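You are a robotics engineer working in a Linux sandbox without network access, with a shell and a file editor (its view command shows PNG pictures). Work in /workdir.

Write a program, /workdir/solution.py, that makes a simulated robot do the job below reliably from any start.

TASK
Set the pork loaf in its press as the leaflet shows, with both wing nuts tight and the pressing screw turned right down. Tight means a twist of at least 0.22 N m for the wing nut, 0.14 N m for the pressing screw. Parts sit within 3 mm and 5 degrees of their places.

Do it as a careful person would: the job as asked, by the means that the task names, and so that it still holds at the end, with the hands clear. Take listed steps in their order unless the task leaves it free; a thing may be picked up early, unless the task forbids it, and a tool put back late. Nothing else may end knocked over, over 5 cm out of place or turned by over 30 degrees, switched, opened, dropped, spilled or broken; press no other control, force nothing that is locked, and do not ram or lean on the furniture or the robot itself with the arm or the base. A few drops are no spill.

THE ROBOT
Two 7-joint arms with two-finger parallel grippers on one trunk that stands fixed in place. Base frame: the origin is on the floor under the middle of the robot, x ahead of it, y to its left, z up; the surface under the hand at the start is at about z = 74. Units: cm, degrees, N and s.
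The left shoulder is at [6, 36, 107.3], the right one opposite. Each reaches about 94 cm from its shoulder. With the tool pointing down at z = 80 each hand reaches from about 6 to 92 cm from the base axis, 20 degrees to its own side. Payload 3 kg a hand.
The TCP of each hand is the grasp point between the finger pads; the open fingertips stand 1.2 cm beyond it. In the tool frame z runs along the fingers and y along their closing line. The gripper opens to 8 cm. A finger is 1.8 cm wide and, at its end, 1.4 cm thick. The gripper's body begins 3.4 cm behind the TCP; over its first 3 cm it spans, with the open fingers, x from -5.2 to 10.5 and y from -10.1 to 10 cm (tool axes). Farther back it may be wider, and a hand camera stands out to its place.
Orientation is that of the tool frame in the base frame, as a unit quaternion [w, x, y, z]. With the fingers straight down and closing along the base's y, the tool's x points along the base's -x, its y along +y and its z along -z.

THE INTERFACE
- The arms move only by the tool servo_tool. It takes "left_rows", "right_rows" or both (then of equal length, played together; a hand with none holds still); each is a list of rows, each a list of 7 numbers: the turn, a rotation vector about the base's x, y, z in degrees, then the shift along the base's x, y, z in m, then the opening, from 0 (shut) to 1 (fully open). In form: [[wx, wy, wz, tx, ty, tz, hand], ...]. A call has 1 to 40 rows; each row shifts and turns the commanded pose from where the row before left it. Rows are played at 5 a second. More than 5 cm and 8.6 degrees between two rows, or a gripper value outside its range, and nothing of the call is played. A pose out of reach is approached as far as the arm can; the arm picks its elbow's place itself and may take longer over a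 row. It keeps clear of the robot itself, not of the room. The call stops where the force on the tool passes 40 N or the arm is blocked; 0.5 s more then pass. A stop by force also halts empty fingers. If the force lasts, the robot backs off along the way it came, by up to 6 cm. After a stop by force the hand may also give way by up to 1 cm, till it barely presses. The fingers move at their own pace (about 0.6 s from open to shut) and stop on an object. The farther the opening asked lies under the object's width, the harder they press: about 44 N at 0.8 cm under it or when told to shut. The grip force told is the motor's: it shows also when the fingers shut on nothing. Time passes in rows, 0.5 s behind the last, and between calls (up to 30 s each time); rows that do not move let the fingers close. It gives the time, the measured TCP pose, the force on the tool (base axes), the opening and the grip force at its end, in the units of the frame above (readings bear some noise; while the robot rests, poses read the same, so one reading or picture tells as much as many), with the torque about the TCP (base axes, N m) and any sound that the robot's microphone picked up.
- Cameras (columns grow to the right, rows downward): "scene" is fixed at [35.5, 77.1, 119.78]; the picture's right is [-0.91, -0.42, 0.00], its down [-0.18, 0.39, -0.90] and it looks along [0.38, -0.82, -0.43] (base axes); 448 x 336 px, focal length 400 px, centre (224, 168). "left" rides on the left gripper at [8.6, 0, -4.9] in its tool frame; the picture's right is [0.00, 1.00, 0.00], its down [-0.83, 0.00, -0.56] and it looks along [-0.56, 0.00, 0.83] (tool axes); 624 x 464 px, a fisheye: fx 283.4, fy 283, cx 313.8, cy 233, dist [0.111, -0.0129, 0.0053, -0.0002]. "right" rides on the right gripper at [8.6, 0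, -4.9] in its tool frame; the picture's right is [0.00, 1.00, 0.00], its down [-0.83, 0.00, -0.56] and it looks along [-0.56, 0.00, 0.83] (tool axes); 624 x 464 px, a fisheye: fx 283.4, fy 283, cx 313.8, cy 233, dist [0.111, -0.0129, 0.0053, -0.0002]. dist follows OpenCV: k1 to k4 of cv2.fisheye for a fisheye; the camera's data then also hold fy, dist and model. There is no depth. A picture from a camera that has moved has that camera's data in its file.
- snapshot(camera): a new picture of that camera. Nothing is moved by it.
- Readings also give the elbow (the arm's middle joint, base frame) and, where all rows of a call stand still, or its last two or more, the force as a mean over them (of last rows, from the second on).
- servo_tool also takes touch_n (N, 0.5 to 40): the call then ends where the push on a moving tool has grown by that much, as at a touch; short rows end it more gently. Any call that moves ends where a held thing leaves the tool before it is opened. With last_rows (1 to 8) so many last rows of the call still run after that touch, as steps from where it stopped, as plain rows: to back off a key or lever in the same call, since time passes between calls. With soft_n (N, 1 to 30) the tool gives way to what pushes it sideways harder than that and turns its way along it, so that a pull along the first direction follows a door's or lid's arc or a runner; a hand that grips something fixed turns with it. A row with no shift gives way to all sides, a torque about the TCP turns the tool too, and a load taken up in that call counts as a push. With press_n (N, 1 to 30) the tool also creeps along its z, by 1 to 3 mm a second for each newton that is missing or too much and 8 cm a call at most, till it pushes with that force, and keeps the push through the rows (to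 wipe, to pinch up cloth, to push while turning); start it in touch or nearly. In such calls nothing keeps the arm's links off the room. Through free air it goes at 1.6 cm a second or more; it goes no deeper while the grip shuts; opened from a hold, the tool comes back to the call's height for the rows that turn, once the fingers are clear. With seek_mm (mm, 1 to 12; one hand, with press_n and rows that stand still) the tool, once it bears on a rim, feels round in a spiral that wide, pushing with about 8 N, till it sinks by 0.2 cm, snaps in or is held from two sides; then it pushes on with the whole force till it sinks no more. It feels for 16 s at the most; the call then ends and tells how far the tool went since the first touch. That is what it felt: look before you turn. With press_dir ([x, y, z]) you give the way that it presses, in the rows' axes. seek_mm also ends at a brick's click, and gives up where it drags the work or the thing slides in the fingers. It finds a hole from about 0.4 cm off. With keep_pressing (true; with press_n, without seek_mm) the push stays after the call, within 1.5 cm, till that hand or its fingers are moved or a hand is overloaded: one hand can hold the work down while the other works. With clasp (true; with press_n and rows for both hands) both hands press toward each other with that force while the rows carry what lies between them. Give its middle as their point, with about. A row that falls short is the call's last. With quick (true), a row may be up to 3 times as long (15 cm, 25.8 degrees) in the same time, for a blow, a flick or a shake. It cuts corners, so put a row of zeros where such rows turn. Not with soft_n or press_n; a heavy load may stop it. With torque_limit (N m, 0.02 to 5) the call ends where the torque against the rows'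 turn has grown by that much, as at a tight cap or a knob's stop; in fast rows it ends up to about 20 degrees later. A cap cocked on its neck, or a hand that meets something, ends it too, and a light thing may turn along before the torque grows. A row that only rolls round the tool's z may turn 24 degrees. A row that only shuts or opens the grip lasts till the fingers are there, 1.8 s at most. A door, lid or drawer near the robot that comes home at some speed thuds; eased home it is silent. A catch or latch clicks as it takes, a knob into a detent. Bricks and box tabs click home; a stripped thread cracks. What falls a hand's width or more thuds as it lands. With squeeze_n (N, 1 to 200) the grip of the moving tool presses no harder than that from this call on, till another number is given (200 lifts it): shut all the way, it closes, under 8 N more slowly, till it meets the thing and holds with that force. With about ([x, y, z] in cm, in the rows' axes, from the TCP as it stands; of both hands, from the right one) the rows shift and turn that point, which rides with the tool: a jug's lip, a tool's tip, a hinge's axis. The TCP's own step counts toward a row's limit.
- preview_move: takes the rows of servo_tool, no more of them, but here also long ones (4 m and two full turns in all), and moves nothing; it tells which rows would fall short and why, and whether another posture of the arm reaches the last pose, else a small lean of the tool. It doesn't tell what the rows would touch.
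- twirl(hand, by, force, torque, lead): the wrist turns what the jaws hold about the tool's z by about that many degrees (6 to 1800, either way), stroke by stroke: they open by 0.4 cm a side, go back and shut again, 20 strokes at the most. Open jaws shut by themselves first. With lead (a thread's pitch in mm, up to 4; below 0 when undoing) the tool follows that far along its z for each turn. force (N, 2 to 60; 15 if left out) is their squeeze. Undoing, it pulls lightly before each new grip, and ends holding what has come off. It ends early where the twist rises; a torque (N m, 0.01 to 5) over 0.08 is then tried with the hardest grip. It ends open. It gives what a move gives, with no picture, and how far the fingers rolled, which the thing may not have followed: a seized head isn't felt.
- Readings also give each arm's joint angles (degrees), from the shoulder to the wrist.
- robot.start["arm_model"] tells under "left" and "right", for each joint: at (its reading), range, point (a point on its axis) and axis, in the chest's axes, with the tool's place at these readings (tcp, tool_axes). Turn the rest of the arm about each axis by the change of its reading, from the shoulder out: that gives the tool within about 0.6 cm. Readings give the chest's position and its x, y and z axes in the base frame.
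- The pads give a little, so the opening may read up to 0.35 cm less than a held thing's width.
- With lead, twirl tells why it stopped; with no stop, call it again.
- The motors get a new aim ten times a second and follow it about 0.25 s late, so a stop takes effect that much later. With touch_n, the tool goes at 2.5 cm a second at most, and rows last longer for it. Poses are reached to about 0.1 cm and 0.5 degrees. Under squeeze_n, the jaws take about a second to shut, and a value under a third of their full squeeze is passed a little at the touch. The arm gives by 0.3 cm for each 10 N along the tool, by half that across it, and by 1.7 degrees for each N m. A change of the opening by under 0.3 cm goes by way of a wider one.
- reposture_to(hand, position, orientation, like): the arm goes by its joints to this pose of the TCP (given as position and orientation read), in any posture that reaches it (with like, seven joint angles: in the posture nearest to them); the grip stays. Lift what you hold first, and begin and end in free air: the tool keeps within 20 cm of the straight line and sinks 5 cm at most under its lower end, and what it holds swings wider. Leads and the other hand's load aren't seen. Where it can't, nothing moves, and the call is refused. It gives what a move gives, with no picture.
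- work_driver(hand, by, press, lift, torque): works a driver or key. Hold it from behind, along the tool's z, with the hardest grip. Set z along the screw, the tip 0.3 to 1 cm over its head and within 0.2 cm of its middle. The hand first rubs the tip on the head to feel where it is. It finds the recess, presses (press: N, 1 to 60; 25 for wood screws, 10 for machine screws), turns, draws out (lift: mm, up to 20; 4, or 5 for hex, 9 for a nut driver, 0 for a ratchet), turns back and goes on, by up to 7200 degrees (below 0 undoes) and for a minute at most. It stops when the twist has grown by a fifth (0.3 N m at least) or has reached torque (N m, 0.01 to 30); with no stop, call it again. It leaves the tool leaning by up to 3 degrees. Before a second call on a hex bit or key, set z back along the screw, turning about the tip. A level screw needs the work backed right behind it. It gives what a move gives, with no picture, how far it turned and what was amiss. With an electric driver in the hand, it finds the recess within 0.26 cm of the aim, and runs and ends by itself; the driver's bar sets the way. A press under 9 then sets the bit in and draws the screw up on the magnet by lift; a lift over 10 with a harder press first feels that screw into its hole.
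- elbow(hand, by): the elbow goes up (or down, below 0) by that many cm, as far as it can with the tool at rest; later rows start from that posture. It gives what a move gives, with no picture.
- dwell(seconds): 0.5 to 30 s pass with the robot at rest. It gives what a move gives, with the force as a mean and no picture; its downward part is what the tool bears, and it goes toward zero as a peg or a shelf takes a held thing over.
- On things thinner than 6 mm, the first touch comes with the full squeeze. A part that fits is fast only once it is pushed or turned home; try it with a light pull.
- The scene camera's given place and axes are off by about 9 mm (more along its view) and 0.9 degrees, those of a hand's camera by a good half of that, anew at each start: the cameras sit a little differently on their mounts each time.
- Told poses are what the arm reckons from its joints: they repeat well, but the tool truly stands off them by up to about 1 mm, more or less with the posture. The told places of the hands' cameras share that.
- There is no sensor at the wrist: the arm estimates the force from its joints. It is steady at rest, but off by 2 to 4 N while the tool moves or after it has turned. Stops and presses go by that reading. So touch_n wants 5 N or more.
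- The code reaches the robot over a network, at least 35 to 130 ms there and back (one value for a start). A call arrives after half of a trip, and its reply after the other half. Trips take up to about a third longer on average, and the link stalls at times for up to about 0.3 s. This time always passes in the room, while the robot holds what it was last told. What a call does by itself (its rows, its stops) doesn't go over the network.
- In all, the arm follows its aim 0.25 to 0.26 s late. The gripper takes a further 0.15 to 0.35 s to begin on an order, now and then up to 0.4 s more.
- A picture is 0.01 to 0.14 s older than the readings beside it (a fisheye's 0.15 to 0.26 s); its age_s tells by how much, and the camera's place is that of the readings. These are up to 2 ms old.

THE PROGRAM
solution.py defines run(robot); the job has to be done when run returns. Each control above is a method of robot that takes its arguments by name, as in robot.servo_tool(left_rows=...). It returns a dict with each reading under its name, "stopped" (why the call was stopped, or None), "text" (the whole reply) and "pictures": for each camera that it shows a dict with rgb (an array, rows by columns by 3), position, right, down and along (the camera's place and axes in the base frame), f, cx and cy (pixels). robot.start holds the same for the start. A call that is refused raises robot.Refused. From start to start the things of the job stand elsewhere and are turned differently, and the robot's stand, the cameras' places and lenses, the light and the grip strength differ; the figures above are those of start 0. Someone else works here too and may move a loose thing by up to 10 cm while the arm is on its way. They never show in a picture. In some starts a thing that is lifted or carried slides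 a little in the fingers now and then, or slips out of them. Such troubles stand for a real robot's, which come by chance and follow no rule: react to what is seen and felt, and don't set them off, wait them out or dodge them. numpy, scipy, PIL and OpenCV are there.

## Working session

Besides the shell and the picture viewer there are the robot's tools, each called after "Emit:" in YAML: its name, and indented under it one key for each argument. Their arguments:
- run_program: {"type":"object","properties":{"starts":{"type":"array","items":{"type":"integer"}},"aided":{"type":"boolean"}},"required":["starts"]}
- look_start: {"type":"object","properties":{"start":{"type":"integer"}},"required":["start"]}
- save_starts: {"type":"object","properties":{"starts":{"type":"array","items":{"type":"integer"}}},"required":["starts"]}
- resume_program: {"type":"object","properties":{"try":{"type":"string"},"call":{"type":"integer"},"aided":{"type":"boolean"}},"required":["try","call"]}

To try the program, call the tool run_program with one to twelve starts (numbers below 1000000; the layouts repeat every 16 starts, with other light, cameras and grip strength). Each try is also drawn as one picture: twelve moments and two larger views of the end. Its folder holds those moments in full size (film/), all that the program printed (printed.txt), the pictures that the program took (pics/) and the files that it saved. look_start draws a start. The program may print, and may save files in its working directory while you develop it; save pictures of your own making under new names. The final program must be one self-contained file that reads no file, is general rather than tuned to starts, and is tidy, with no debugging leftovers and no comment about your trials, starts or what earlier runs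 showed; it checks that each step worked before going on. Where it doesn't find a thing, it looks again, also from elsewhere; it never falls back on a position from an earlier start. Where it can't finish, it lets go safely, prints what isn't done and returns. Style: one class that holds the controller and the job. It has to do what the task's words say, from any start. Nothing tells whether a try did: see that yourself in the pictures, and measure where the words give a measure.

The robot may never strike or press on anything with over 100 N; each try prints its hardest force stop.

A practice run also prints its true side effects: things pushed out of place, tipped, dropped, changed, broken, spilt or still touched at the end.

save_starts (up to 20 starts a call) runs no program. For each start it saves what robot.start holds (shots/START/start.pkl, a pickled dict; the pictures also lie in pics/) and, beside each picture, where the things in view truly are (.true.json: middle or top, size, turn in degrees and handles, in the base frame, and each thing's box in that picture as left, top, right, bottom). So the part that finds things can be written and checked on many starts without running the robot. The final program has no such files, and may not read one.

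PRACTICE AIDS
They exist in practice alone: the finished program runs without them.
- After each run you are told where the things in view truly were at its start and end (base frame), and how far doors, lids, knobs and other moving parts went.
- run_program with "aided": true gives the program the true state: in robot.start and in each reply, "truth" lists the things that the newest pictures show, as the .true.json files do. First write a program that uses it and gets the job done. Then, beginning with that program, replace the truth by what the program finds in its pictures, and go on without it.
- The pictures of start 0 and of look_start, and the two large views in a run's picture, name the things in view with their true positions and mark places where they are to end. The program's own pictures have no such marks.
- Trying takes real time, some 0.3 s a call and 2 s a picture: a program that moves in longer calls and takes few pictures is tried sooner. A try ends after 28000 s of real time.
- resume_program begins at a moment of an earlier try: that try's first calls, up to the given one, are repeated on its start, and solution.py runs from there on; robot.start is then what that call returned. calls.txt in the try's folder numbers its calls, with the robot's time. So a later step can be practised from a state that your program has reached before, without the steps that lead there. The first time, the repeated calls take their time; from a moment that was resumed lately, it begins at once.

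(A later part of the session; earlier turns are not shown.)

```bash
cd /workdir && cat src/50_job.py
```

```text
# ---------------------------------------------------------------- the job

# The leaflet's steps: the part, what it goes on, where on that it comes to rest when it is put
# on, and how deep it goes in for that.
STEPS = [Record(name=name, host=host, seat=np.array([x, 0, z]), depth=mouth - z)
         for name, host, x, z, mouth in [
             ("mould", "foot", 0, PLATE, RING_TOP),
             ("loaf", "mould", 0, 0, 9.0),
             ("plunger", "mould", 0, 7.8, 9.0),
             *[("tube", "foot", x, PLATE, ROD_TOP) for x in RODS],
             ("bar", "foot", 0, TUBE_TOP, ROD_TOP),
             *[("nut", "foot", x, BAR_TOP + 0.75, ROD_TOP) for x in RODS],
             ("screw", "foot", 0, BAR_TOP - 1.5, BAR_TOP)]]
# Threaded parts: the pitch, their height on the foot when right down, the tool's pose on them for
# turning, the width gripped and the opening that clears them, and the twist to be read (N m).
THREADS = dict(
    nut=Record(pitch=0.125, home=BAR_TOP, hold=tool_pose((0, 0, 1.75)), width=1.7, opening=5.6,
               twist=0.47),
    screw=Record(pitch=0.15, home=BAR_TOP - 2.4, hold=tool_pose((0, 0, 5.9)), width=1.4,
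                 opening=6.6, twist=0.4))
# Tool poses of the survey, for the right hand and mirrored for the left: x, |y|, z, yaw, pitch.
SURVEY = [(56, 40, 104, 0, 10), (72, 44, 102, 0, 15), (72, 36, 103, 90, -10),
          (68, 26, 104, 140, 10), (68, 24, 104, 45, 20), (70, 24, 104, -75, 0)]
SURE = 0.42                     # share of a thing's edges that has to be seen


class Trouble(Exception):
    """A step did not work out."""


class PressSetter:
    """Finds the parts and puts the press together, step by step."""

    def __init__(self, robot):
        self.robot = robot
        self.state = dict(robot.start)
        self.opening = dict.fromkeys(HANDS, 8.0)
        self.mounts, self.tints = {}, {}
        self.table, self.inside = 74.0, None
        names = ["board", "board", "leaflet", "foot", "bar", "loaf", "tube", "tube", "nut", "nut",
                 "screw", "plunger", "mould"]
        self.things = [Record(name=name, frame=None, score=0.0, misses=0, step=None)
                       for name in names]
        self.foot = self.named("foot")[0]
        self.fixtures = []
        self.hand = None            # the hand that is at work
        self.held = None            # the part in it, with its pose in the tool frame
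        self.step = None            # the step that is being done
        self.surveys = 0
        self.doubts = 0             # looks that found fault since anything last went well

    # ------------------------------------------------------------ moving

    def tool(self, hand=None):
        hand = hand or self.hand
        w, x, y, z = self.state[hand + "_orientation"]
        return pose(self.state[hand + "_position"], Rotation.from_quat([x, y, z, w]).as_matrix())

    def reading(self, name):
        return self.state[f"{self.hand}_{name}"]

    def play(self, steps, rest=0, **options):
        """Play each hand's turns and shifts; gives why the robot stopped short, or None."""
        count = max(len(own) for own in steps.values()) + rest
        rows = {hand + "_rows": [[*map(float, step), self.opening[hand] / 8]
                                 for step in [*own, *np.zeros((count - len(own), 6))]]
                for hand, own in steps.items()}
        for first in range(0, count, 40):
            self.state = self.robot.servo_tool(
                **{name: own[first:first + 40] for name, own in rows.items()}, **options)
            if self.state["stopped"]:
                return self.state["stopped"]
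        return None

    def follow(self, paths, stride, rest=2):
        """Take the hands along paths of tool poses through free air."""
        stopped = self.play({hand: steps_along(path, stride) for hand, path in paths.items()}, rest)
        if stopped:
            raise Trouble(f"the arm was stopped: {stopped}")
        for hand, path in paths.items():
            error = inverse(path[-1]) @ self.tool(hand)
            if np.linalg.norm(error[:3, 3]) > 1 or np.linalg.norm(turn_of(error[:3, :3])) > 4:
                raise Trouble(f"the {hand} arm did not get where it was sent")

    def move(self, goal, stride=1.5, rest=2):
        self.follow({self.hand: np.array([self.tool(), goal])}, stride, rest)

    def feel(self, goal, force=7.0, stride=0.4):
        """Go straight toward the goal until something is touched; gives the distance left."""
        steps = steps_along(np.array([self.tool(), goal]), stride, 3.0)
        stopped = self.play({self.hand: steps}, touch_n=force)
        if self.held and not self.gripping(self.held.width):
            raise Trouble(f"the {self.held.thing.name} has left the fingers: {stopped}")
        return np.linalg.norm(self.tool()[:3, 3] - goal[:3, 3])

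    def open_to(self, width, **options):
        self.opening[self.hand] = min(8.0, width)
        self.play({self.hand: np.zeros((1, 6))}, **options)
        return self.reading("gripper_width")

    def gripping(self, width):
        return abs(self.reading("gripper_width") - width) < 0.5

    def travel(self, goal):
        """Up, over everything on the way, and down to the goal."""
        start, maps = self.tool(), self.maps(self.held and self.held.thing)
        path = route(self.hand, start, goal)
        points = [palm_points(), finger_points(8.0), finger_points(round(self.opening[self.hand], 1))]
        if self.held:
            points.append(carried(self.held.pose, kinds()[self.held.thing.name].body.points))
        points = np.vstack(points).astype(np.float32)
        heights = maps.widened[-1]
        if np.linalg.norm((goal - start)[:2, 3]) > 10:
            heights = np.maximum(heights, self.loose_top())
        lack = np.maximum(2 - headroom(heights, path, points), 1 - arm_headroom(maps, self.hand, path))
        path = within_reach(self.hand, arched(path, lack))
        self.follow({self.hand: np.array([start, *path, goal])}, 3.0 if self.held else 4.0)

    def loose_top(self):
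        """The top of the highest loose part, which someone may have put anywhere meanwhile."""
        return self.table + BOARD + max([0.0] + [
            np.ptp(carried(thing.frame, kinds()[thing.name].body.corners)[:, 2])
            for thing in self.things if thing.name in SLIDE and thing.name != "tube" and not thing.step
            and thing.frame is not None and not (self.held and self.held.thing is thing)])

    def park(self):
        if self.hand:
            self.travel(tool_pose((45, 41 * SIDE[self.hand], 104)))
        self.hand = None

    def use(self, hand):
        if self.hand != hand:
            self.park()
        self.hand = hand

    def withdraw(self, tool, by):
        """The pose this far back from a grip: as nearly upward as the flats of the fingers allow."""
        return shifted(tool, by * unit([0, 0, 1] - tool[:3, 1] * tool[2, 1]))

    # ------------------------------------------------------------ looking

    def named(self, name):
        return [thing for thing in self.things if thing.name == name]

    def bodies(self, *without):
        """Shapes and poses of the things whose place is known."""
        return [(kinds()[thing.name].bulk, thing.frame) for thing in self.things + self.fixtures
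                if thing.frame is not None and not any(thing is other for other in without)]

    def hiders(self, *without):
        """What may hide a thing from the cameras."""
        return self.bodies(*without, *self.named("board"))

    def maps(self, without=None, foot_frame=None):
        bodies = self.bodies(without, self.foot)
        if without is not self.foot:
            bodies.append((kinds()["foot"].bulk, self.foot.frame if foot_frame is None else foot_frame))
        across = grid(0.5)[self.inside > 0][:, 1]
        return obstacles(bodies, self.table, (across.min() - 1, across.max() + 1))

    def look(self, hand=None):
        hand = hand or self.hand
        picture = self.robot.snapshot(camera=hand)["pictures"][hand]
        view = make_view(picture, hand, self.tool(hand), self.state[hand + "_gripper_width"])
        if self.mounts:
            correct_view(view, self.mounts[hand])
            paint(view, self.tints[hand])
        return view

    def sweep(self):
        """Pictures of the table from all round, each time from somewhat different places."""
        back, turn = [(0, 0), (4, -22), (2, 18)][self.surveys % 3]
        self.surveys += 1
        self.park()

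        def go(**stations):
            goals = {hand: tool_pose((x - back, y * SIDE[hand], z), -SIDE[hand] * yaw, pitch)
                     for hand, (x, y, z, yaw, pitch) in stations.items()}
            self.follow({hand: route(hand, self.tool(hand), goal) for hand, goal in goals.items()}, 4.5)

        views, middle, aside = [], (66, 5, 105, turn, 10), (45 + back, 41, 104, 0, 0)
        self.opening = dict.fromkeys(HANDS, 8.0)
        for x, y, z, yaw, pitch in SURVEY:
            go(**dict.fromkeys(HANDS, (x, y, z, yaw + turn, pitch)))
            views += [self.look(hand) for hand in HANDS]
        for hand, other in (HANDS, HANDS[::-1]):
            go(**{hand: middle, other: aside})
            views.append(self.look(hand))
            self.hand = hand
        return views

    def calibrate(self, views):
        self.mounts = mounting_errors(views)
        for view in views:
            correct_view(view, self.mounts[view.hand])
        for hand in HANDS:
            self.tints[hand] = table_tint([view for view in views if view.hand == hand], self.table)
        for view in views:
            paint(view, self.tints[view.hand])
        self.inside = table_top(views, self.table)

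    def settled(self, name, frame):
        """A fitted pose, made exactly upright and put on its support where it nearly is."""
        frame = max(twins(name, frame), key=lambda twin: (round(twin[2, 2], 2), twin[:3, 0] @ frame[:3, 0]))
        lean = angle_between(frame[:3, 2], [0, 0, 1])
        if lean > (1.5 if name == "bar" else 6):
            return frame
        middle = kinds()[name].body.middle
        rotation = swing(frame[:3, 2], [0, 0, 1]) @ frame[:3, :3]
        frame = pose(carried(frame, middle) - rotation @ middle, rotation)
        for level in (self.table, self.table + BOARD):
            if abs(frame[2, 3] - level) < 0.25:
                frame[2, 3] = level
        return frame

    def update(self, thing, frame):
        """Note a thing's new pose; what is on the press goes with its foot."""
        frame = self.settled(thing.name, frame)
        if thing is self.foot and thing.frame is not None:
            frame = max(spun(frame, 180), key=lambda twin: twin[:3, 0] @ thing.frame[:3, 0])
            frame[2, 3] = self.table
            for part in self.mounted():
                part.frame = frame @ inverse(thing.frame) @ part.frame
        thing.frame = frame

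    def mounted(self):
        """The parts that are on the press."""
        return [thing for thing in self.things if thing.step]

    def model(self, thing):
        """The shape to fit for a thing, and what may hide it; the foot has its tubes and bar on."""
        own = [part for part in self.mounted() if thing is self.foot and part.name in ("tube", "bar")]
        body = joined([(kinds()[part.name].body, inverse(thing.frame) @ part.frame)
                       for part in [thing, *own]])
        return body, self.hiders(thing, self.held and self.held.thing, *own)

    def recheck(self, thing, views):
        """Fit a thing anew where it was; tells whether it is still there."""
        body, others = self.model(thing)
        near = nearest_views(views, carried(thing.frame, body.middle * [1, 1, 0.3]), 7)
        found = fit(body, thing.frame, near, leeway([0.2] * 3, [2] * 3), others)
        there = found.score > max(SURE, 0.75 * thing.score)
        if there:
            self.update(thing, found.frame)
        return there

    def floor_for(self, thing, tumbled_off):
        """Maps of the height that a thing may stand at, and of where there is room for it."""
        def heights(things):
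            return height_map([(kinds()[other.name].bulk, other.frame) for other in things
                               if other.frame is not None and other is not thing], self.table, 0.5)

        ground = np.minimum(heights(self.named("board")), self.table + BOARD)
        if thing.name == "board":
            return ground, (self.inside > 0) & ~ndimage.binary_dilation(ground > self.table, iterations=16)
        if tumbled_off:
            ground = np.maximum(ground, np.minimum(heights([self.foot]), self.table + PLATE))
        taken = heights([other for other in self.things if other.name != "board"
                         and not (thing is self.foot and other.step)])
        return ground, (self.inside > 0) & ~ndimage.binary_dilation(taken > ground + 0.8 * tumbled_off)

    def find(self, thing, views):
        """Search the views for a thing; a part that got lost may also lean or be on the press."""
        kind, astray = kinds()[thing.name], self.surveys > 1 and thing.name in SLIDE
        aside = self.mounted() if thing is self.foot else [self.foot] if astray else []
        fits = [search(kind, kind.rests + (tumbled(thing.name) if astray else []), views,
                       *self.floor_for(thing, astray), self.hiders(thing, *aside))]
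        if astray and self.step and self.step.name == thing.name:
            rises = np.r_[np.arange(0, self.step.depth - 0.5, 1.5), self.step.depth]
            fits += [refit(kind, raised(frame, rise), views, self.hiders(thing), 0.3) for rise in rises
                     for frame in spun(self.seat_of(self.step), 30)[:6 if thing.name in THREADS else 1]]
        found = max(filter(None, fits), key=lambda found: found.score + 0.3 * found.colour, default=None)
        if not found or found.score < (SURE if thing.misses < 2 else SURE - 0.06):
            return False
        if thing is self.foot and thing.frame is None:
            self.level_table(found.frame)
        thing.score = found.score
        self.update(thing, found.frame)
        return True

    def mount_rack(self, views):
        """Find which board carries the rack, and which way round."""
        frames = [twin for board in self.named("board") if board.frame is not None
                  for twin in twins("board", board.frame)]
        scores = [fit(kinds()["rack"].body, frame, views, leeway([0.1] * 3, [0.1] * 3)).score
                  for frame in frames]
        self.fixtures = [thing for thing in self.fixtures if thing.name != "rack"]
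        if frames:
            self.fixtures.append(Record(name="rack", frame=frames[np.argmax(scores)]))

    def survey(self):
        """Look the whole table over and note where everything is."""
        views = self.sweep()
        if not self.mounts:
            self.calibrate(views)
        lost = [thing for thing in self.things
                if not thing.step and (thing.frame is None or not self.recheck(thing, views))]
< truncated lines 300-418 >
...     """Look at the held part and its host; gives where the part's seat is seen to be."""
        view, host, mouth = self.look(), self.named(step.host)[0], step.seat + [0, 0, step.depth]
        if not self.measure_hold(view):
            raise Trouble(f"the {step.name} is not seen well in the fingers")
        found = self.fit_in(view, host, leeway([0.2, 0.2, 0.06], [0.3, 0.3, 0.6]),
                            carried(host.frame, mouth))
        if found.score < 0.3:
            raise Trouble(f"the {host.name} is not seen where it was")
        turn = wrapped(heading(found.frame[:3, 0]) - heading(host.frame[:3, 0]))
        return carried(found.frame, mouth) - [0, 0, step.depth], about_z(turn)

    def insert(self, step, place):
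        """Line the held part up over its seat and lower it in, feeling round where it catches."""
        name, depth = self.held.thing.name, place.depth
        spot = self.choose_spot([place])
        self.travel(raised(spot.frame @ inverse(self.held.pose), depth + 3))
        point, turn = self.aim(step)

        def tool_at(height):
            return pose(point + [0, 0, height], turn @ spot.frame[:3, :3]) @ inverse(self.held.pose)

        def height():
            return (self.tool() @ self.held.pose)[2, 3] - point[2]

        for attempt in range(4):
            self.move(tool_at(depth + 0.9), 1.0)
            point, turn = self.aim(step)
            seated = pose(point, turn @ spot.frame[:3, :3])
            fine = best_place(self.maps(self.held.thing), self.hand,
                              make_place(seated[None], 0, place.slide), inverse(self.held.pose),
                              self.held.width)
            rise = fine.rise if fine.cost < np.inf else spot.rise
            self.move(tool_at(depth + 0.35), 0.3, rest=0)
            for _ in range(4):
                goal = rise or -0.7
                entry = max(goal, depth - 1.8)
                if height() > entry + 0.1:
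                    self.feel(raised(self.tool(), entry - height()), 8.0, 0.2)
                if goal + 0.1 < height() < entry + 0.2 and entry > goal:
                    self.feel(raised(self.tool(), goal - height()), 10.0, 0.5)
                if height() < rise + 0.3:
                    if height() < rise - 0.1 and rise:
                        self.move(raised(self.tool(), rise - height()), 0.3)
                    return Record(frame=seated, opening=spot.opening)
                if not self.seek(3 + attempt):
                    break
            self.move(raised(self.tool(), depth + 0.9 - height()), 0.6, rest=0)
            point, turn = self.aim(step)
        raise Trouble(f"the {name} does not go in")

    def seek(self, reach):
        """Feel round with the held part, this many mm wide; tells whether it sank."""
        before = self.tool()[2, 3]
        self.play({self.hand: np.zeros((1, 6))}, press_n=9, seek_mm=reach, press_dir=[0, 0, -1])
        if not self.gripping(self.held.width):
            raise Trouble(f"the {self.held.thing.name} has left the fingers")
        return self.tool()[2, 3] < before - 0.2

    def sits(self, step, frame, seat):
        """Whether a part in this pose is on the seat of its step."""
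        twin = max(twins(step.name, frame), key=lambda twin: np.trace(twin[:3, :3].T @ seat[:3, :3]))
        error, loose = inverse(seat) @ twin, step.name in THREADS
        return (np.linalg.norm(error[:2, 3]) < 0.45 and -0.45 - 0.6 * loose < error[2, 3] < 0.45
                and angle_between(error[:3, 2], [0, 0, 1]) < (10 if loose else 5)
                and (step.name != "bar" or error[0, 0] > 0.998))

    def check_seated(self, thing, step):
        """Look whether a part that was let go sits on its seat."""
        view, host = self.look(), self.named(step.host)[0]
        found = self.fit_in(view, thing, leeway([0.15, 0.15, 0.15], [1.5, 1.5, 2]))
        under = self.fit_in(view, host, leeway([0.15, 0.15, 0.06], [0.3, 0.3, 0.6]))
        if found.score < 0.25 or not self.sits(step, found.frame, under.frame @ pose(step.seat)):
            raise Trouble(f"the {thing.name} is not seen to sit where it should")
        if host is self.foot:
            self.update(host, under.frame)

    def note_mounted(self, thing, step):
        seat = self.seat_of(step)
        if thing.name in THREADS:
            seat = pose([*seat[:2, 3], thing.frame[2, 3]], about_z(heading(thing.frame[:3, 0])))
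        thing.frame, thing.step = seat, step

    def install(self, step):
        """Bring a part to its seat, by way of stopovers where one grip cannot do it."""
        name, seat, self.step = step.name, self.seat_of(step), step
        place = make_place(spun(seat, 180 if name == "bar" else 10), step.depth, SLIDE[name], True)
        for _ in range(4):
            loose = [thing for thing in self.named(name) if not thing.step and thing.frame is not None]
            for thing in loose:
                if self.sits(step, thing.frame, seat):
                    return self.note_mounted(thing, step)
            plans = [(plan_carry(self.maps(thing), self.inside, name, thing.frame, place), thing)
                     for thing in loose]
            plans = [(carry, thing) for carry, thing in plans if carry]
            if not plans:
                raise Trouble(f"no {name} is seen that a hand can take")
            carry, thing = min(plans, key=lambda plan: (not plan[0].place.final, plan[0].cost))
            self.pick(thing, carry)
            if carry.grip.skew:
                self.measure_hold(self.look())
            if not carry.place.final:
                self.put_down([carry.place])
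                continue
            spot = self.insert(step, place)
            self.let_go(spot.opening, spot.frame)
            self.check_seated(thing, step)
            return self.note_mounted(thing, step)
        raise Trouble(f"the {name} could not be brought into a good grip")

    def slide_foot(self):
        """Slide the foot by its ring to where both arms can work on it, if that is worth while."""
        parts = [thing for thing in self.things if thing.name in SLIDE and thing.frame is not None]
        drag = plan_drag(self.maps, self.inside, self.foot, parts)
        if drag:
            self.use(drag.hand)
            self.opening[self.hand] = 8.0
            self.travel(raised(self.foot.frame @ drag.hold, ROD_TOP + 1))
            self.update(self.foot, self.confirm(self.foot))
            tool = self.foot.frame @ drag.hold
            self.move(raised(tool, ROD_TOP), rest=0)
            self.feel(raised(tool, 1.5), 10.0, 0.5)
            self.move(raised(tool, 1.2))
            if self.feel(raised(tool, -1.0), stride=0.15) > 1.3:
                raise Trouble("the hand met something on its way down to the foot's ring")
            self.move(raised(self.tool(), 0.17), rest=1)
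            if abs(self.open_to(0) - 6.95) > 0.4:
                raise Trouble("the fingers did not get hold of the foot's ring")
            hold = inverse(self.foot.frame) @ self.tool()
            path = slid(self.foot.frame, np.outer(np.linspace(0, 1, 12), drag.move)) @ hold
            stopped = self.play({self.hand: steps_along(path, 0.6, 3.0)}, rest=2)
            self.update(self.foot, self.tool() @ inverse(hold))
            self.open_to(8.0)
            self.move(raised(self.tool(), ROD_TOP + 1), 2.0)
            if stopped:
                raise Trouble(f"the foot did not slide: {stopped}")
            self.update(self.foot, self.confirm(self.foot))
        if shortfall(self.foot.frame[None])[0] > 200:
            raise Trouble("the foot stands too far away to turn the nuts")

    # ------------------------------------------------------------ threads

    def roll(self, angle, stride, sink=0.0, **options):
        """Roll the upright tool by an angle; gives the angle rolled, and why it stopped short."""
        start, count = self.tool(), int(abs(angle) / stride) + 1
        steps = np.tile([0, 0, angle / count, 0, 0, -sink / count / 100], (count, 1))
        stopped = self.play({self.hand: steps}, **options)
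        turn = heading(self.tool()[:3, 0]) - heading(start[:3, 0])
        return angle / 2 + wrapped(turn - angle / 2), stopped

    def approach_thread(self, thing):
        """Bring an upright hand over a threaded part, the present one if it can turn it well."""
        thread, maps = THREADS[thing.name], self.maps(thing)
        sweep = spun(thing.frame, 15) @ thread.hold
        costs = {hand: (crowding(maps, hand, sweep, thread.opening) + strain(hand, sweep))[
            abs(posture(hand, sweep).twist + 45) < 110].max() + 3 * (hand != self.hand) for hand in HANDS}
        self.use(min(costs, key=costs.get))
        if costs[self.hand] == np.inf:
            raise Trouble(f"no hand has room to turn the {thing.name}")
        frames = spun(thing.frame, 180)
        thing.frame = frames[abs(self.stroke_left(frames @ thread.hold) - 110).argmin()]
        self.opening[self.hand] = thread.opening
        self.travel(raised(thing.frame @ thread.hold, 3.5))

    def stroke_left(self, tools):
        """How far the wrist can go on doing up from these poses, within its middle half turn."""
        return 90 + SIDE[self.hand] * (posture(self.hand, tools).twist + 45)

    def sight_thread(self, thing):
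        """Find from above how a threaded part stands; tells whether it is turned as was thought."""
        view = self.look()
        found = self.fit_in(view, self.foot, leeway([0.2, 0.2, 0.05], [0.2, 0.2, 2]))
        if found.score < 0.3:
            raise Trouble("the press is not seen where it was")
        self.update(self.foot, found.frame)
        fits = [self.fit_in(view, thing, leeway([0.15] * 3, [0.5, 0.5, 8]), start=frame)
                for frame in spun(thing.frame, 30)[:6]]
        found = max(fits, key=lambda found: found.score + 0.03 * (found is fits[0]))
        if found.score < 0.3:
            raise Trouble(f"the {thing.name} is not seen on its thread")
        before, thing.frame = thing.frame, self.settled(thing.name, found.frame)
        thing.frame[:2, 3] = (thing.frame + self.seat_of(thing.step))[:2, 3] / 2
        return angle_between(before[:3, 0], thing.frame[:3, 0]) < 20

    def height_left(self, thing):
        """How far a threaded part has still to go down."""
        return thing.frame[2, 3] - self.table - THREADS[thing.name].home

    def stroke(self, thing):
        """Grip a threaded part and do it up by up to half a turn; tells whether it is tight."""
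        thread = THREADS[thing.name]
        if not -0.35 < self.open_to(0) - thread.width < 0.9:
            raise Trouble(f"the fingers did not get hold of the {thing.name}")
        start, angle = self.tool(), max(10.0, self.stroke_left(self.tool()))
        angle, stopped = self.roll(-angle, 15 if self.height_left(thing) > 0.2 else 7,
                                   thread.pitch * angle / 360, torque_limit=0.45)
        if angle < -150:
            middle = (start[:2, 3] + self.tool()[:2, 3]) / 2
            thing.frame[:2, 3] += 0.6 * (middle - thing.frame[:2, 3])
        twists = [0.0, self.reading("wrist_torque")[2]]
        while ((stopped or twists[-1] > 0.15) and np.mean(twists[-2:]) < thread.twist
               and len(twists) < 40 and self.stroke_left(self.tool()) > -45):
            angle += self.roll(-1 if twists[-1] > 0.15 else -2.5, 7, rest=2)[0]
            twists.append(self.reading("wrist_torque")[2])
        thing.frame = screwed(thing.frame, -angle, thread.pitch)
        thing.frame[2, 3] -= min(0, self.height_left(thing))
        self.open_to(thread.opening)
        return np.mean(twists[-2:]) >= thread.twist

    def turn_home(self, step):
        """Turn a threaded part down, half a turn at a time, until it is tight."""
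        thing = next(thing for thing in self.things if thing.step is step)
        thread = THREADS[thing.name]
        self.approach_thread(thing)
        if not self.sight_thread(thing):
            self.approach_thread(thing)
        if self.feel(thing.frame @ thread.hold) > 0.3:
            raise Trouble(f"the hand met something on its way down to the {thing.name}")
        for _ in range(20):
            if self.stroke(thing):
                break
            thing.frame = thing.frame @ pose(rotation=about_z(180))
            self.roll(180, 23)
            self.move(thing.frame @ thread.hold, rest=0)
        else:
            raise Trouble(f"the {thing.name} does not get tight")
        self.move(raised(self.tool(), 4), 1.0)
        self.sight_thread(thing)
        if self.height_left(thing) > 0.28:
            raise Trouble(f"the {thing.name} is tight before it is down")

    # ------------------------------------------------------------ the whole job

    def clear_hand(self):
        """Put down what the hand still holds, and get the hand clear."""
        if self.held and self.reading("gripper_width") > 0.6:
            self.move(raised(self.tool(), 1))
            self.measure_hold(self.look())
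            self.put_down(stopovers(self.maps(self.held.thing), self.inside, self.held.thing.name))
        elif self.hand:
            self.held = None
            self.open_to(max(self.opening[self.hand], self.reading("gripper_width") + 1.2))
            self.move(self.withdraw(self.tool(), 4), 1.0)

    def persist(self, action, *arguments):
        """Do a step; after trouble, clear the hand, look the table over and try again."""
        for attempt in range(7):
            try:
                if attempt or not self.surveys:
                    self.clear_hand()
                    self.survey()
                action(*arguments)
                self.doubts = 0
                return
            except (Trouble, self.robot.Refused) as trouble:
                print("trouble:", trouble)
        raise Trouble("it went wrong too often")

    def give_up(self, jobs):
        """Leave the hands empty and clear, and tell what is not done."""
        for action in (self.clear_hand, self.clear_hand, self.park):
            try:
                action()
            except (Trouble, self.robot.Refused) as trouble:
                print("trouble:", trouble)
        print("not done:", "; ".join(label for label, *_ in jobs))

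    def run(self):
        jobs = [("bring the press foot within reach", self.slide_foot)]
        for step in STEPS:
            jobs.append((f"put the {step.name} in place", self.install, step))
            if step.name in THREADS:
                jobs.append((f"tighten the {step.name}", self.turn_home, step))
        jobs.append(("move the hands clear", self.park))
        for number, (_, *job) in enumerate(jobs):
            try:
                self.persist(*job)
            except Trouble:
                return self.give_up(jobs[number:])
        print("done: the loaf is in the press, and the nuts and the screw are tight")


def run(robot):
    PressSetter(robot).run()
```

```bash
cd /workdir && sed -n 298,420p src/50_job.py
```

```text
        lost = [thing for thing in self.things
                if not thing.step and (thing.frame is None or not self.recheck(thing, views))]
        for thing in lost:
            if thing is not self.foot:
                thing.frame = None
        for thing in lost:
            thing.misses = 0 if self.find(thing, views) else thing.misses + 1
        self.mount_rack(views)
        missing = [thing.name for thing in lost if 0 < thing.misses < 3]
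        if missing or self.foot.frame is None:
            raise Trouble(f"not found: {', '.join(missing) or 'foot'}")

    def level_table(self, foot_frame):
        """Take the table's height from the large things that lie flat on it."""
        flat = [thing for thing in self.things if thing.frame is not None]
        boards = [thing.frame[2, 3] for thing in flat if thing.name == "board"]
        self.table = float(np.mean([foot_frame[2, 3]] * 2 + boards))
        for thing in flat:
            thing.frame[2, 3] = self.table

    def fit_in(self, view, thing, spread, pivot=None, start=None):
        """Fit a thing to one close view, with the held part and the other things in the way."""
        body, others = self.model(thing)
        if self.held:
            others.append((kinds()[self.held.thing.name].bulk, view.tool @ self.held.pose))
        return fit(body, thing.frame if start is None else start, [view], spread, others, pivot)

    def confirm(self, thing):
        """Check from close by that a thing and its neighbours are as known; gives its fine pose."""
        view, enough = self.look(), max(0.12, SURE - 0.04 - 0.15 * self.doubts)
        lean = 0.3 if thing.frame[2, 2] > 0.9999 else 1.5
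        found = self.fit_in(view, thing, leeway([0.3, 0.3, 0.07], [lean, lean, 3]))
        moved = found.score < enough or np.linalg.norm((found.frame - thing.frame)[:3, 3]) > 0.9
        for other in self.things:
            if (other.name in SLIDE and other is not thing and not other.step and not self.doubts
                    and other.frame is not None
                    and np.linalg.norm((other.frame - thing.frame)[:2, 3]) < 16
                    and len(outline(kinds()[other.name].body, other.frame, view, self.hiders(other))[0]) > 60):
                moved |= self.fit_in(view, other, leeway([0.25] * 3, [2] * 3)).score < 0.25
        if moved:
            self.doubts += 1
            raise Trouble(f"things near the {thing.name} are not where they were")
        return found.frame

    def measure_hold(self, view):
        """Find how the held part sits in the fingers; tells whether it was seen."""
        held = self.held
        body, frame = kinds()[held.thing.name].body, view.tool @ held.pose
        fits = [fit(body, frame, [view], leeway([slip, 0.05, slip], [skew, 12 * slip, 1], view.tool[:3, :3]),
                    pivot=view.tool[:3, 3])
                for slip, skew in ((0.12, 0.6), (0.5, 12 if held.skew else 1))]
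        found = fits[int(fits[1].score > fits[0].score + 0.04)]
        if found.score > 0.3:
            held.pose = inverse(view.tool) @ found.frame
        return found.score > 0.3

    # ------------------------------------------------------------ handling parts

    def pick(self, thing, carry):
        """Look at a part from close by, grip it and lift it off its support."""
        grip, body = carry.grip, kinds()[thing.name].body
        self.use(carry.hand)
        self.opening[self.hand] = min(8.0, grip.opening)
        height = max(3.5, carried(thing.frame, body.corners)[:, 2].max() + 3.5 - carry.tool[2, 3])
        self.travel(self.withdraw(carry.tool, height))
        before = thing.frame
        thing.frame = self.refined(thing, self.confirm(thing))
        tool = thing.frame @ inverse(before) @ carry.tool
        self.move(self.withdraw(tool, height - 1.5), rest=0)
        left = self.feel(tool)
        if left > 0.3:
            raise Trouble(f"the hand met something on its way down to the {thing.name}")
        hold = inverse(self.tool()) @ thing.frame
        width = self.open_to(0)
        if not -0.5 < width - grip.width < (0.6 if grip.skew else 0.3):
            raise Trouble(f"the fingers did not get hold of the {thing.name}")
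        hold[1, 3] -= carried(hold, grip.tool[:3, 3])[1]
        self.held = Record(thing=thing, pose=hold, width=width, skew=grip.skew)
        if thing.name == "tube" and thing.frame[2, 2] > 0.9:
            self.fixtures.append(Record(name="peg", frame=thing.frame))
        self.move(raised(self.tool(), 4), 0.8, rest=0)

    def refined(self, thing, frame):
        """The fitted pose, kept upright if the thing was taken to stand upright."""
        return self.settled(thing.name, frame) if thing.frame[2, 2] > 0.9999 else frame

    def let_go(self, opening, frame):
        """Open the fingers on a part that is to stay in this pose, and draw the hand clear of it."""
        thing, self.held = self.held.thing, None
        thing.frame = frame
        self.open_to(opening)
        top = carried(frame, kinds()[thing.name].body.corners)[:, 2].max()
        self.move(self.withdraw(self.tool(), max(4, top + 3.5 - self.tool()[2, 3])), 1.0)

    def choose_spot(self, places):
        """The best pose for the held part among these places."""
        maps = self.maps(self.held.thing)
        spots = [best_place(maps, self.hand, place, inverse(self.held.pose), self.held.width)
                 for place in places]
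        spot = min(spots, key=lambda spot: spot.cost, default=Record(cost=np.inf))
        if spot.cost == np.inf:
            raise Trouble(f"the {self.held.thing.name} cannot be put there as it is held")
        return spot

    def put_down(self, places):
        """Put the held part down on the table, with a long feel for it if its pose is in doubt."""
        spot = self.choose_spot(places)
        self.travel(raised(spot.frame @ inverse(self.held.pose), 4))
        seen = self.measure_hold(self.look())
        tool = raised(spot.frame @ inverse(self.held.pose), spot.rise - 0.2)
        self.move(raised(tool, 1.5 if seen else 4), rest=0)
        if self.feel(tool if seen else raised(tool, -2)) > 0.8 and seen:
            self.fixtures.append(Record(name="peg", frame=pose(spot.frame[:3, 3])))
            raise Trouble(f"something is in the way of the {self.held.thing.name}")
        self.let_go(spot.opening, spot.frame)

    def seat_of(self, step):
        return self.named(step.host)[0].frame @ pose(step.seat)

    def aim(self, step):
        """Look at the held part and its host; gives where the part's seat is seen to be."""
        view, host, mouth = self.look(), self.named(step.host)[0], step.seat + [0, 0, step.depth]
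        if not self.measure_hold(view):
```

```bash
cd /workdir && cat src/40_arms.py && cat dev/debug_tail.py && cat build.sh && cat dev/brief.sh
```

```text
# ---------------------------------------------------------------- what the arms can reach

def tool_pose(position, yaw=0.0, pitch=0.0):
    """A pose of the tool; with no yaw and pitch its fingers point down and close along y."""
    return pose(position, about_z(yaw) @ about_y(pitch) @ DOWN)


def lean_of(tools):
    return np.degrees(np.arccos(np.clip(-tools[..., 2, 2], -1, 1)))


def posture(hand, tools):
    """The arm's posture, elbow up, at tool poses; usable tells whether it can take them."""
    point, z = tools[..., :3, 3], tools[..., :3, 2]
    shoulder = SHOULDER * [1, SIDE[hand], 1]
    forearm = unit(point - 20.7 * z - shoulder) - [0, 0, 0.5]
    for _ in range(3):
        inward = unit(z * (forearm * z).sum(-1, keepdims=True) - forearm)
        wrist = point - 20.7 * z + 8.8 * inward
        reach = np.linalg.norm(wrist - shoulder, axis=-1, keepdims=True)
        out = (wrist - shoulder) / reach
        up = unit([0, 0, 1] - out * out[..., 2:])
        bend = np.arccos(np.clip((reach ** 2 + 39.3 ** 2 - 32.7 ** 2) / (2 * reach * 39.3), -1, 1))
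        elbow = wrist - 39.3 * (out * np.cos(bend) - up * np.sin(bend))
        forearm = out * np.cos(bend + 0.21) - up * np.sin(bend + 0.21)
    hinge = np.cross(z, inward)
    twist = np.arctan2((tools[..., :3, 0] * hinge).sum(-1), (tools[..., :3, 0] * inward).sum(-1))
    twist = wrapped(45 - SIDE[hand] * np.degrees(twist)) - 45
    upright = (hinge * np.cross(up, out)).sum(-1)
    usable = ((reach[..., 0] < REACH) & (reach[..., 0] > 30) & (abs(twist + 45) < 154)
              & ((forearm * z).sum(-1) < 0.97) & (upright > 0.3) & (lean_of(tools) < 66))
    return Record(wrist=wrist, elbow=elbow, hinge=hinge, twist=twist, reach=reach[..., 0],
                  usable=usable, outward=out)


def route(hand, start, goal):
    """Tool poses from start to goal on a straight line, with the wrist turning the way it can."""
    ends = np.array([start, goal])
    leans = np.array([turn_of(swing([0, 0, -1], tool[:3, 2])) for tool in ends])
    yaws = heading((spin(-leans) @ ends[:, :3, :3] @ DOWN)[..., 0])
    bearings = heading(ends[:, :3, 3] - SHOULDER * [1, SIDE[hand], 1])
    expected = np.diff(SIDE[hand] * posture(hand, ends).twist + bearings)[0]
    turn = expected + wrapped(yaws[1] - yaws[0] - expected)
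    shares = np.linspace(0, 1, 41)[:, None]
    tools = np.tile(np.eye(4), (len(shares), 1, 1))
    tools[:, :3, :3] = (spin(leans[0] + shares * (leans[1] - leans[0]))
                        @ spin((yaws[0] + shares * turn) * [0, 0, 1]) @ DOWN)
    tools[:, :3, 3] = start[:3, 3] + shares * (goal[:3, 3] - start[:3, 3])
    return tools


def arched(tools, lack):
    """A path raised where it lacks height and lowered where it need not be high, without dips."""
    shifts = np.linalg.norm(np.diff(tools[:, :2, 3], axis=0), axis=1)
    turns = np.linalg.norm(np.diff(tools[:, :3, :2], axis=0), axis=1).max(1)
    way = np.r_[0, np.cumsum(shifts + 12 * turns)]
    needed = np.maximum(tools[:, 2, 3] + lack, tools[[0, -1], 2, 3].min())
    needed[[0, -1]] = np.maximum(needed[[0, -1]], tools[[0, -1], 2, 3])
    heights = (needed - 1.2 * (abs(way[:, None] - way) - 2).clip(0)).max(1)
    heights = np.minimum(np.maximum.accumulate(heights), np.maximum.accumulate(heights[::-1])[::-1])
    tops, shares = raised(tools, heights - tools[:, 2, 3]), np.linspace(0, 1, 8)[1:-1]
    up, down = (raised([tools[end]] * 6, shares * (heights[end] - tools[end, 2, 3])) for end in (0, -1))
    return np.concatenate([up, tops, down[::-1]])


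def within_reach(hand, tools):
    """The poses drawn toward the shoulder where they are too far from it."""
    arm, tools = posture(hand, tools), tools.copy()
    tools[..., :2, 3] -= arm.outward[..., :2] * np.maximum(arm.reach - REACH, 0)[..., None]
    return tools


def steps_along(tools, stride, turn=8.0):
    """Turns and shifts that follow a path at an even pace, starting and ending gently."""
    rotations = Rotation.from_matrix(tools[:, :3, :3])
    turns = np.degrees((rotations[1:] * rotations[:-1].inv()).magnitude())
    lengths = np.linalg.norm(np.diff(tools[:, :3, 3], axis=0), axis=1)
    progress = np.r_[0, np.cumsum(np.maximum(lengths / stride, turns / turn) + 1e-6)]
    paces = np.ones(int(progress[-1]) + 1)
    if len(paces) > 2:
        paces = np.r_[0.5, paces[1:], 0.5]
    marks = np.r_[0, np.cumsum(paces)] / paces.sum() * progress[-1]
    marks[-1] = progress[-1]
    rotations = Slerp(progress, rotations)(marks)
    places = np.column_stack([np.interp(marks, progress, axis) for axis in tools[:, :3, 3].T])
    return np.hstack([(rotations[1:] * rotations[:-1].inv()).as_rotvec(degrees=True),
                      np.diff(places, axis=0) / 100])


# ---------------------------------------------------------------- room for the hand

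def skin(solids, pitch):
    """Points all over the surface of convex solids."""
    body, points = shape(solids, spacing=pitch), []
    for corners, planes in zip(solids, body.planes):
        spans = [np.linspace(low, high, int((high - low) / pitch) + 2)
                 for low, high in zip(corners.min(0), corners.max(0))]
        cloud = np.array(np.meshgrid(*spans)).reshape(3, -1).T
        gaps = (cloud @ planes[:, :3].T + planes[:, 3]).max(1)
        points.append(cloud[(gaps < 0.01) & (gaps > -0.6 * pitch)])
    return np.vstack([body.corners, body.points, *points]).astype(np.float32)


@functools.cache
def palm_points():
    """The gripper without its fingers: body, wrist, counterweight, camera and its strut."""
    wrist = np.vstack([cylinder(4.5, -15.5, -10.5, count=16), box(2.3, (0, 9.2), (-13.5, -10.5))])
    strut = np.vstack([box((2, 2.1), 0.6, (-9.8, -8.3)), box((8, 8.1), 0.6, (-7.2, -5.8))])
    return skin([box(2.2, 10.2, (-11, -3.35)), cylinder(3.3, -10.5, -8.3, count=12), wrist, strut,
                 box((-5.3, -2.2), 1.7, (-8.2, -4.0)), box((7.6, 11), 1.5, (-7, -3.1))], 0.7)


@functools.cache
def finger_points(opening):
    upper = np.vstack([box(1, (0.2, 1.6), (-1.1, -1)), box(1.05, (0.9, 2.7), (-3.4, -2.4))])
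    finger = skin([box(0.9, (0, 1.42), (-1, FINGERTIP)), upper], 0.45) + [0, opening / 2, 0]
    return np.vstack([finger, finger * [1, -1, 1]]).astype(np.float32)


def height_map(bodies, table, pitch):
    """The height of what stands on the table, given as pairs of a shape and its pose."""
    places = grid(pitch)
    heights = np.full(places.shape[:2], table, np.float32)
    for body, frame in bodies:
        for corners, planes in zip(body.solids, body.planes):
            x, y = cells_of(carried(frame, corners), pitch)
            window = np.s_[x.min():x.max() + 1, y.min():y.max() + 1]
            planes = planes @ inverse(frame)
            rising = planes[:, 2] >= 0
            slopes = np.where(rising, 1, -1) * np.maximum(abs(planes[:, 2]), 1e-6)
            levels = -(places[window] @ planes[:, :2].T + planes[:, 3]) / slopes
            top = levels[..., rising].min(-1)
            solid = top >= levels[..., ~rising].max(-1)
            heights[window] = np.maximum(heights[window], np.where(solid, top, table))
    return heights


def obstacles(bodies, table, sides):
    """Height maps, widened by each of MARGINS and for the arm; beside the table all is wall."""
    heights, across = height_map(bodies, table, 0.2), grid(0.2)[0, :, 1]
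    heights[:, (across < sides[0]) | (across > sides[1])] = table + 27
    widened = [cv2.dilate(heights, cv2.getStructuringElement(
        cv2.MORPH_ELLIPSE, (2 * round(margin / 0.2) + 1,) * 2)) for margin in MARGINS]
    radii = np.hypot(*np.mgrid[-6:7, -6:7])
    arm = ndimage.grey_dilation(ndimage.maximum_filter(heights, 5)[::5, ::5], footprint=radii <= 6,
                                structure=np.sqrt(np.maximum(36 - radii ** 2, 0)))
    return Record(widened=widened, arm=arm)


def headroom(heights, tools, points):
    """How far points that ride with the tool stay above a height map, for each tool pose."""
    placed = points @ tools[:, :3, :3].transpose(0, 2, 1).astype(np.float32)
    placed += tools[:, None, :3, 3]
    return (placed[..., 2] - heights[cells_of(placed, 0.2)]).min(1)


def arm_headroom(maps, hand, tools):
    arm = posture(hand, tools)
    head = tools[:, :3, 3] - 20.7 * tools[:, :3, 2]
    balls = [head + share * (arm.wrist - head) for share in (0, 0.5)]
    balls += [arm.wrist + offset * arm.hinge for offset in (3.5, 7)]
    balls += [arm.wrist + share * (arm.elbow - arm.wrist) for share in np.arange(0, 0.8, 0.08)]
    balls = np.array(balls)
    return (balls[..., 2] - maps.arm[cells_of(balls, 1.0)]).min(0)


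def crowding(maps, hand, tools, opening):
    """A cost for how near the hand comes to things at each pose; infinite where it would touch."""
    costs = np.where(posture(hand, tools).usable, 0.0, np.inf)
    costs[arm_headroom(maps, hand, tools) < 0.3] = np.inf
    for points, gap, prices in ((finger_points(round(opening, 1)), 0.08, (np.inf, 1, 0.5, 0, 0)),
                                (palm_points(), 0.25, (np.inf, np.inf, 3, 1.2, 0.4))):
        doubtful = np.flatnonzero(np.isfinite(costs))
        for heights, price in list(zip(maps.widened, prices))[::-1]:
            if price and len(doubtful):
                doubtful = doubtful[headroom(heights, tools[doubtful], points) < gap]
                costs[doubtful] += price
    return costs


def strain(hand, tools):
    """A cost for leaning the tool, stretching the arm and twisting the wrist far."""
    arm = posture(hand, tools)
    return ((lean_of(tools) / 22) ** 2 + 1.5 * ramp(arm.reach, REACH - 3, REACH)
            + 0.2 * ((arm.twist + 45) / 150) ** 2)


# ================================================================ development only
import pickle, time, traceback, base64, zlib, builtins
np.set_printoptions(linewidth=200, suppress=True, precision=2)
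LOG = dict(views=[], fits=[], states=[])
RESUME = None
STOP_AT = None
LOUD = False
#@@OPTIONS@@
_fit, _joined = fit, joined
TEXT = []


def print(*a, **k):
    line = ' '.join(map(str, a)); TEXT.append(line)
    if LOUD or line.startswith(('trouble', 'done', 'not done', 'Traceback')):
        builtins.print(('[%d s%d] ' % (JOB.robot.calls, JOB.stage) if not LOUD else '') + line[-600:])


def joined(parts):
    r = _joined(parts); r.first_part = parts[0][0]; r.parts = [(_name(b), f) for b, f in parts]
    return r


def _name(body):
    return next((n for n, k in kinds().items() if k.body is getattr(body, 'first_part', body)), '?')


def fit(body, frame, views, spread, others=(), pivot=None):
    r = _fit(body, frame, views, spread, others, pivot)
    if len(views) == 1 and hasattr(views[0], 'number') and not JOB.surveying:
        LOG['fits'].append(dict(name=_name(body), parts=getattr(body, 'parts', None), view=views[0].number, start=frame, frame=r.frame, score=r.score, spread=spread, pivot=pivot,
                                others=[(next(n for n, k in kinds().items() if k.bulk is b), f) for b, f in others]))
        print('      fit#%d v%d %s %.2f d%s r%s' % (len(LOG['fits']) - 1, views[0].number, _name(body), r.score, r.frame[:3, 3] - frame[:3, 3], turn_of(r.frame[:3, :3] @ frame[:3, :3].T).round(1)))
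    return r


class Counting:
    def __init__(self, robot):
        self.robot, self.calls, self.start, self.Refused = robot, 0, robot.start, robot.Refused

    def __getattr__(self, name):
        def call(**k):
            self.calls += 1
            return getattr(self.robot, name)(**k)
        return call


class Debug(PressSetter):
    surveying = False

    def say(self, *a):
        print('[%d t%.0f]' % (self.robot.calls, self.state['t']), *a)

    def brief(self):
        h = self.hand
        return '%s p%s F%s Tz%.2f w%.2f' % (h[0], np.array(self.state[h + '_position']), np.array(self.state[h + '_wrist_force']).round(1), self.state[h + '_wrist_torque'][2], self.state[h + '_gripper_width']) if h else ''

    def play(self, steps, rest=0, **options):
        r = super().play(steps, rest, **options)
        sound = {k: v for k, v in self.state.items() if 'sound' in k or 'heard' in k or 'microphone' in k}
        if r or sound or (options and 'torque_limit' not in options):
            self.say('   play', options, self.brief(), (r or '')[:110], sound or '')
        return r

    def open_to(self, width, **o):
        r = super().open_to(width, **o)
        if not width: self.say('   shut', self.brief(), 'G%.0f' % self.reading('grasp_force'))
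        return r

    def look(self, hand=None):
        v = super().look(hand)
        v.number = len(LOG['views'])
        LOG['views'].append(dict(jpg=cv2.imencode('.png', v.rgb)[1], call=self.robot.calls, **{k: getattr(v, k) for k in ('hand', 'tool', 'width', 'told_eye', 'told_axes', 'focal', 'centre', 'bend')}))
        return v

    def survey(self):
        self.surveying, t, n = True, time.process_time(), len(LOG['views'])
        LOG.setdefault('surveys', []).append((n, self.pack()))
        try:
            super().survey()
        finally:
            self.surveying = False
            self.say('survey v%d %.0fs table %.2f' % (n, time.process_time() - t, self.table), ' '.join('%s%s%s' % (x.name[:3], carried(x.frame, kinds()[x.name].body.middle).round(1), 'T%.0f' % angle_between(x.frame[:3, 2], [0, 0, 1]) if x.frame[2, 2] < .9999 else '') for x in self.things + self.fixtures if x.frame is not None and not getattr(x, 'step', 0)))

    def pick(self, thing, carry):
        self.say(' pick', thing.name, carry.hand, 'cost %.1f lean %.0f' % (carry.cost, lean_of(carry.tool)), 'grip', carry.grip.tool[:3, 3], carry.grip.width, 'skew', carry.grip.skew, 'final', carry.place.final)
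        super().pick(thing, carry)
        self.say(' picked', self.brief())

    def aim(self, step):
        r = super().aim(step)
        self.say('   aim', r[0], 'hold', self.held.pose[:3, 3], 'part', (self.tool() @ self.held.pose)[:3, 3] - r[0], 'lean %.1f' % angle_between((self.tool() @ self.held.pose)[:3, 2], [0, 0, 1]))
        return r

    def let_go(self, opening, frame):
        self.say('   letgo', self.held.thing.name, 'part', (self.tool() @ self.held.pose)[:3, 3], 'seat', frame[:3, 3], self.brief())
        super().let_go(opening, frame)

    def roll(self, angle, step, sink=0., **o):
        r = super().roll(angle, step, sink, **o)
        if angle < 0: self.say('   ROLL %.0f %.1f J7 %.0f |' % (angle, r[0], self.reading('joint angles')[6]), self.brief(), 'STOP' if r[1] else '')
        return r

    def turn_home(self, step):
        super().turn_home(step)
        thing = next(t for t in self.things if t.step is step)
        self.say(' tight', thing.name, 'left %.2f' % self.height_left(thing))

    def pack(self):
        keep = {k: v for k, v in vars(self).items() if k not in ('robot', 'state', 'resumed') and not callable(v)}
        return base64.b85encode(zlib.compress(pickle.dumps(keep))).decode()

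    def keep(self, label):
        LOG['states'].append((self.stage, self.robot.calls, label, self.pack()))
        return True

    def persist(self, action, *a):
        label = action.__name__ + (' %s' % a[0].name if a else '')
        self.stage += 1
        if RESUME and self.stage < self.resumed:
            return
        if STOP_AT == self.stage and self.keep(label):
            raise SystemExit
        self.keep(label)
        self.say('== stage', self.stage, label)
        super().persist(action, *a)


def run(robot):
    global JOB
    JOB = job = Debug(Counting(robot))
    job.stage = 0
    if RESUME:
        vars(job).update(pickle.loads(zlib.decompress(base64.b85decode(RESUME[1]))))
        job.resumed, job.stage, job.robot.calls = job.stage, 0, RESUME[0]
        for x in job.things + [job]:
            x.step = x.step and next(s for s in STEPS if s.name == x.step.name and s.seat[0] == x.step.seat[0])
    t = time.process_time()
    try:
        (EXPERIMENT if 'EXPERIMENT' in globals() else Debug.run)(job)
    except BaseException:
        print(traceback.format_exc())
    job.say('end, cpu %.0f' % (time.process_time() - t))
    LOG.update(mounts=job.mounts, tints=job.tints, things=job.things, table=job.table)
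    pickle.dump(LOG, open('log.pkl', 'wb'))
    open('log.txt', 'w').write('\n'.join(TEXT) + '\n')
#!/bin/bash
# ./build.sh            -> final solution.py
# ./build.sh debug [RUN STAGE] [experiment.py]  -> with logging; optionally resumed at a stage of a run
cd /workdir; cat src/*.py > solution.py
[ "$1" = debug ] || exit 0
python3 - "$@" <<'P'
import sys,pickle,glob
a=sys.argv[2:]; opt=''; exp=''
if a and a[-1].endswith('.py'): exp=open(a.pop()).read()
if a and a[-1].startswith('stop'): opt+='STOP_AT = %d\n'%int(a.pop()[4:])
if a:
    st=[s for s in pickle.load(open(glob.glob('runs/%s*/log.pkl'%a[0])[0],'rb'))['states'] if s[0]==int(a[1])][0]
    opt+='RESUME = (%d, %r)\n'%(st[1],st[3]); print('resume at call',st[1],st[2])
open('solution.py','a').write(open('dev/debug_tail.py').read().replace('#@@OPTIONS@@',opt)+'\n'+exp)
P
#!/bin/bash
# essentials of a run's log
for d in /workdir/runs/$1*; do echo "### $(basename $d)"; grep -v "^      fit\|Traceback\|^  File\|^    [a-z~(]\|^SystemExit\|^$" $d/log.txt | grep -E "${2:-trouble|not found|pick |seek|stopped|end,|Error|not done}" | sed 's/stopped in row \([0-9]*\) ([a-z]* hand)/row\1/; s/the force on the tool changed.*/touch/; s/it sank and bears.*/sank/; s/; the commanded.*//; s/, .press_dir.: \[0, 0, -1\]//' | cut -c1-${3:-170}; done
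```

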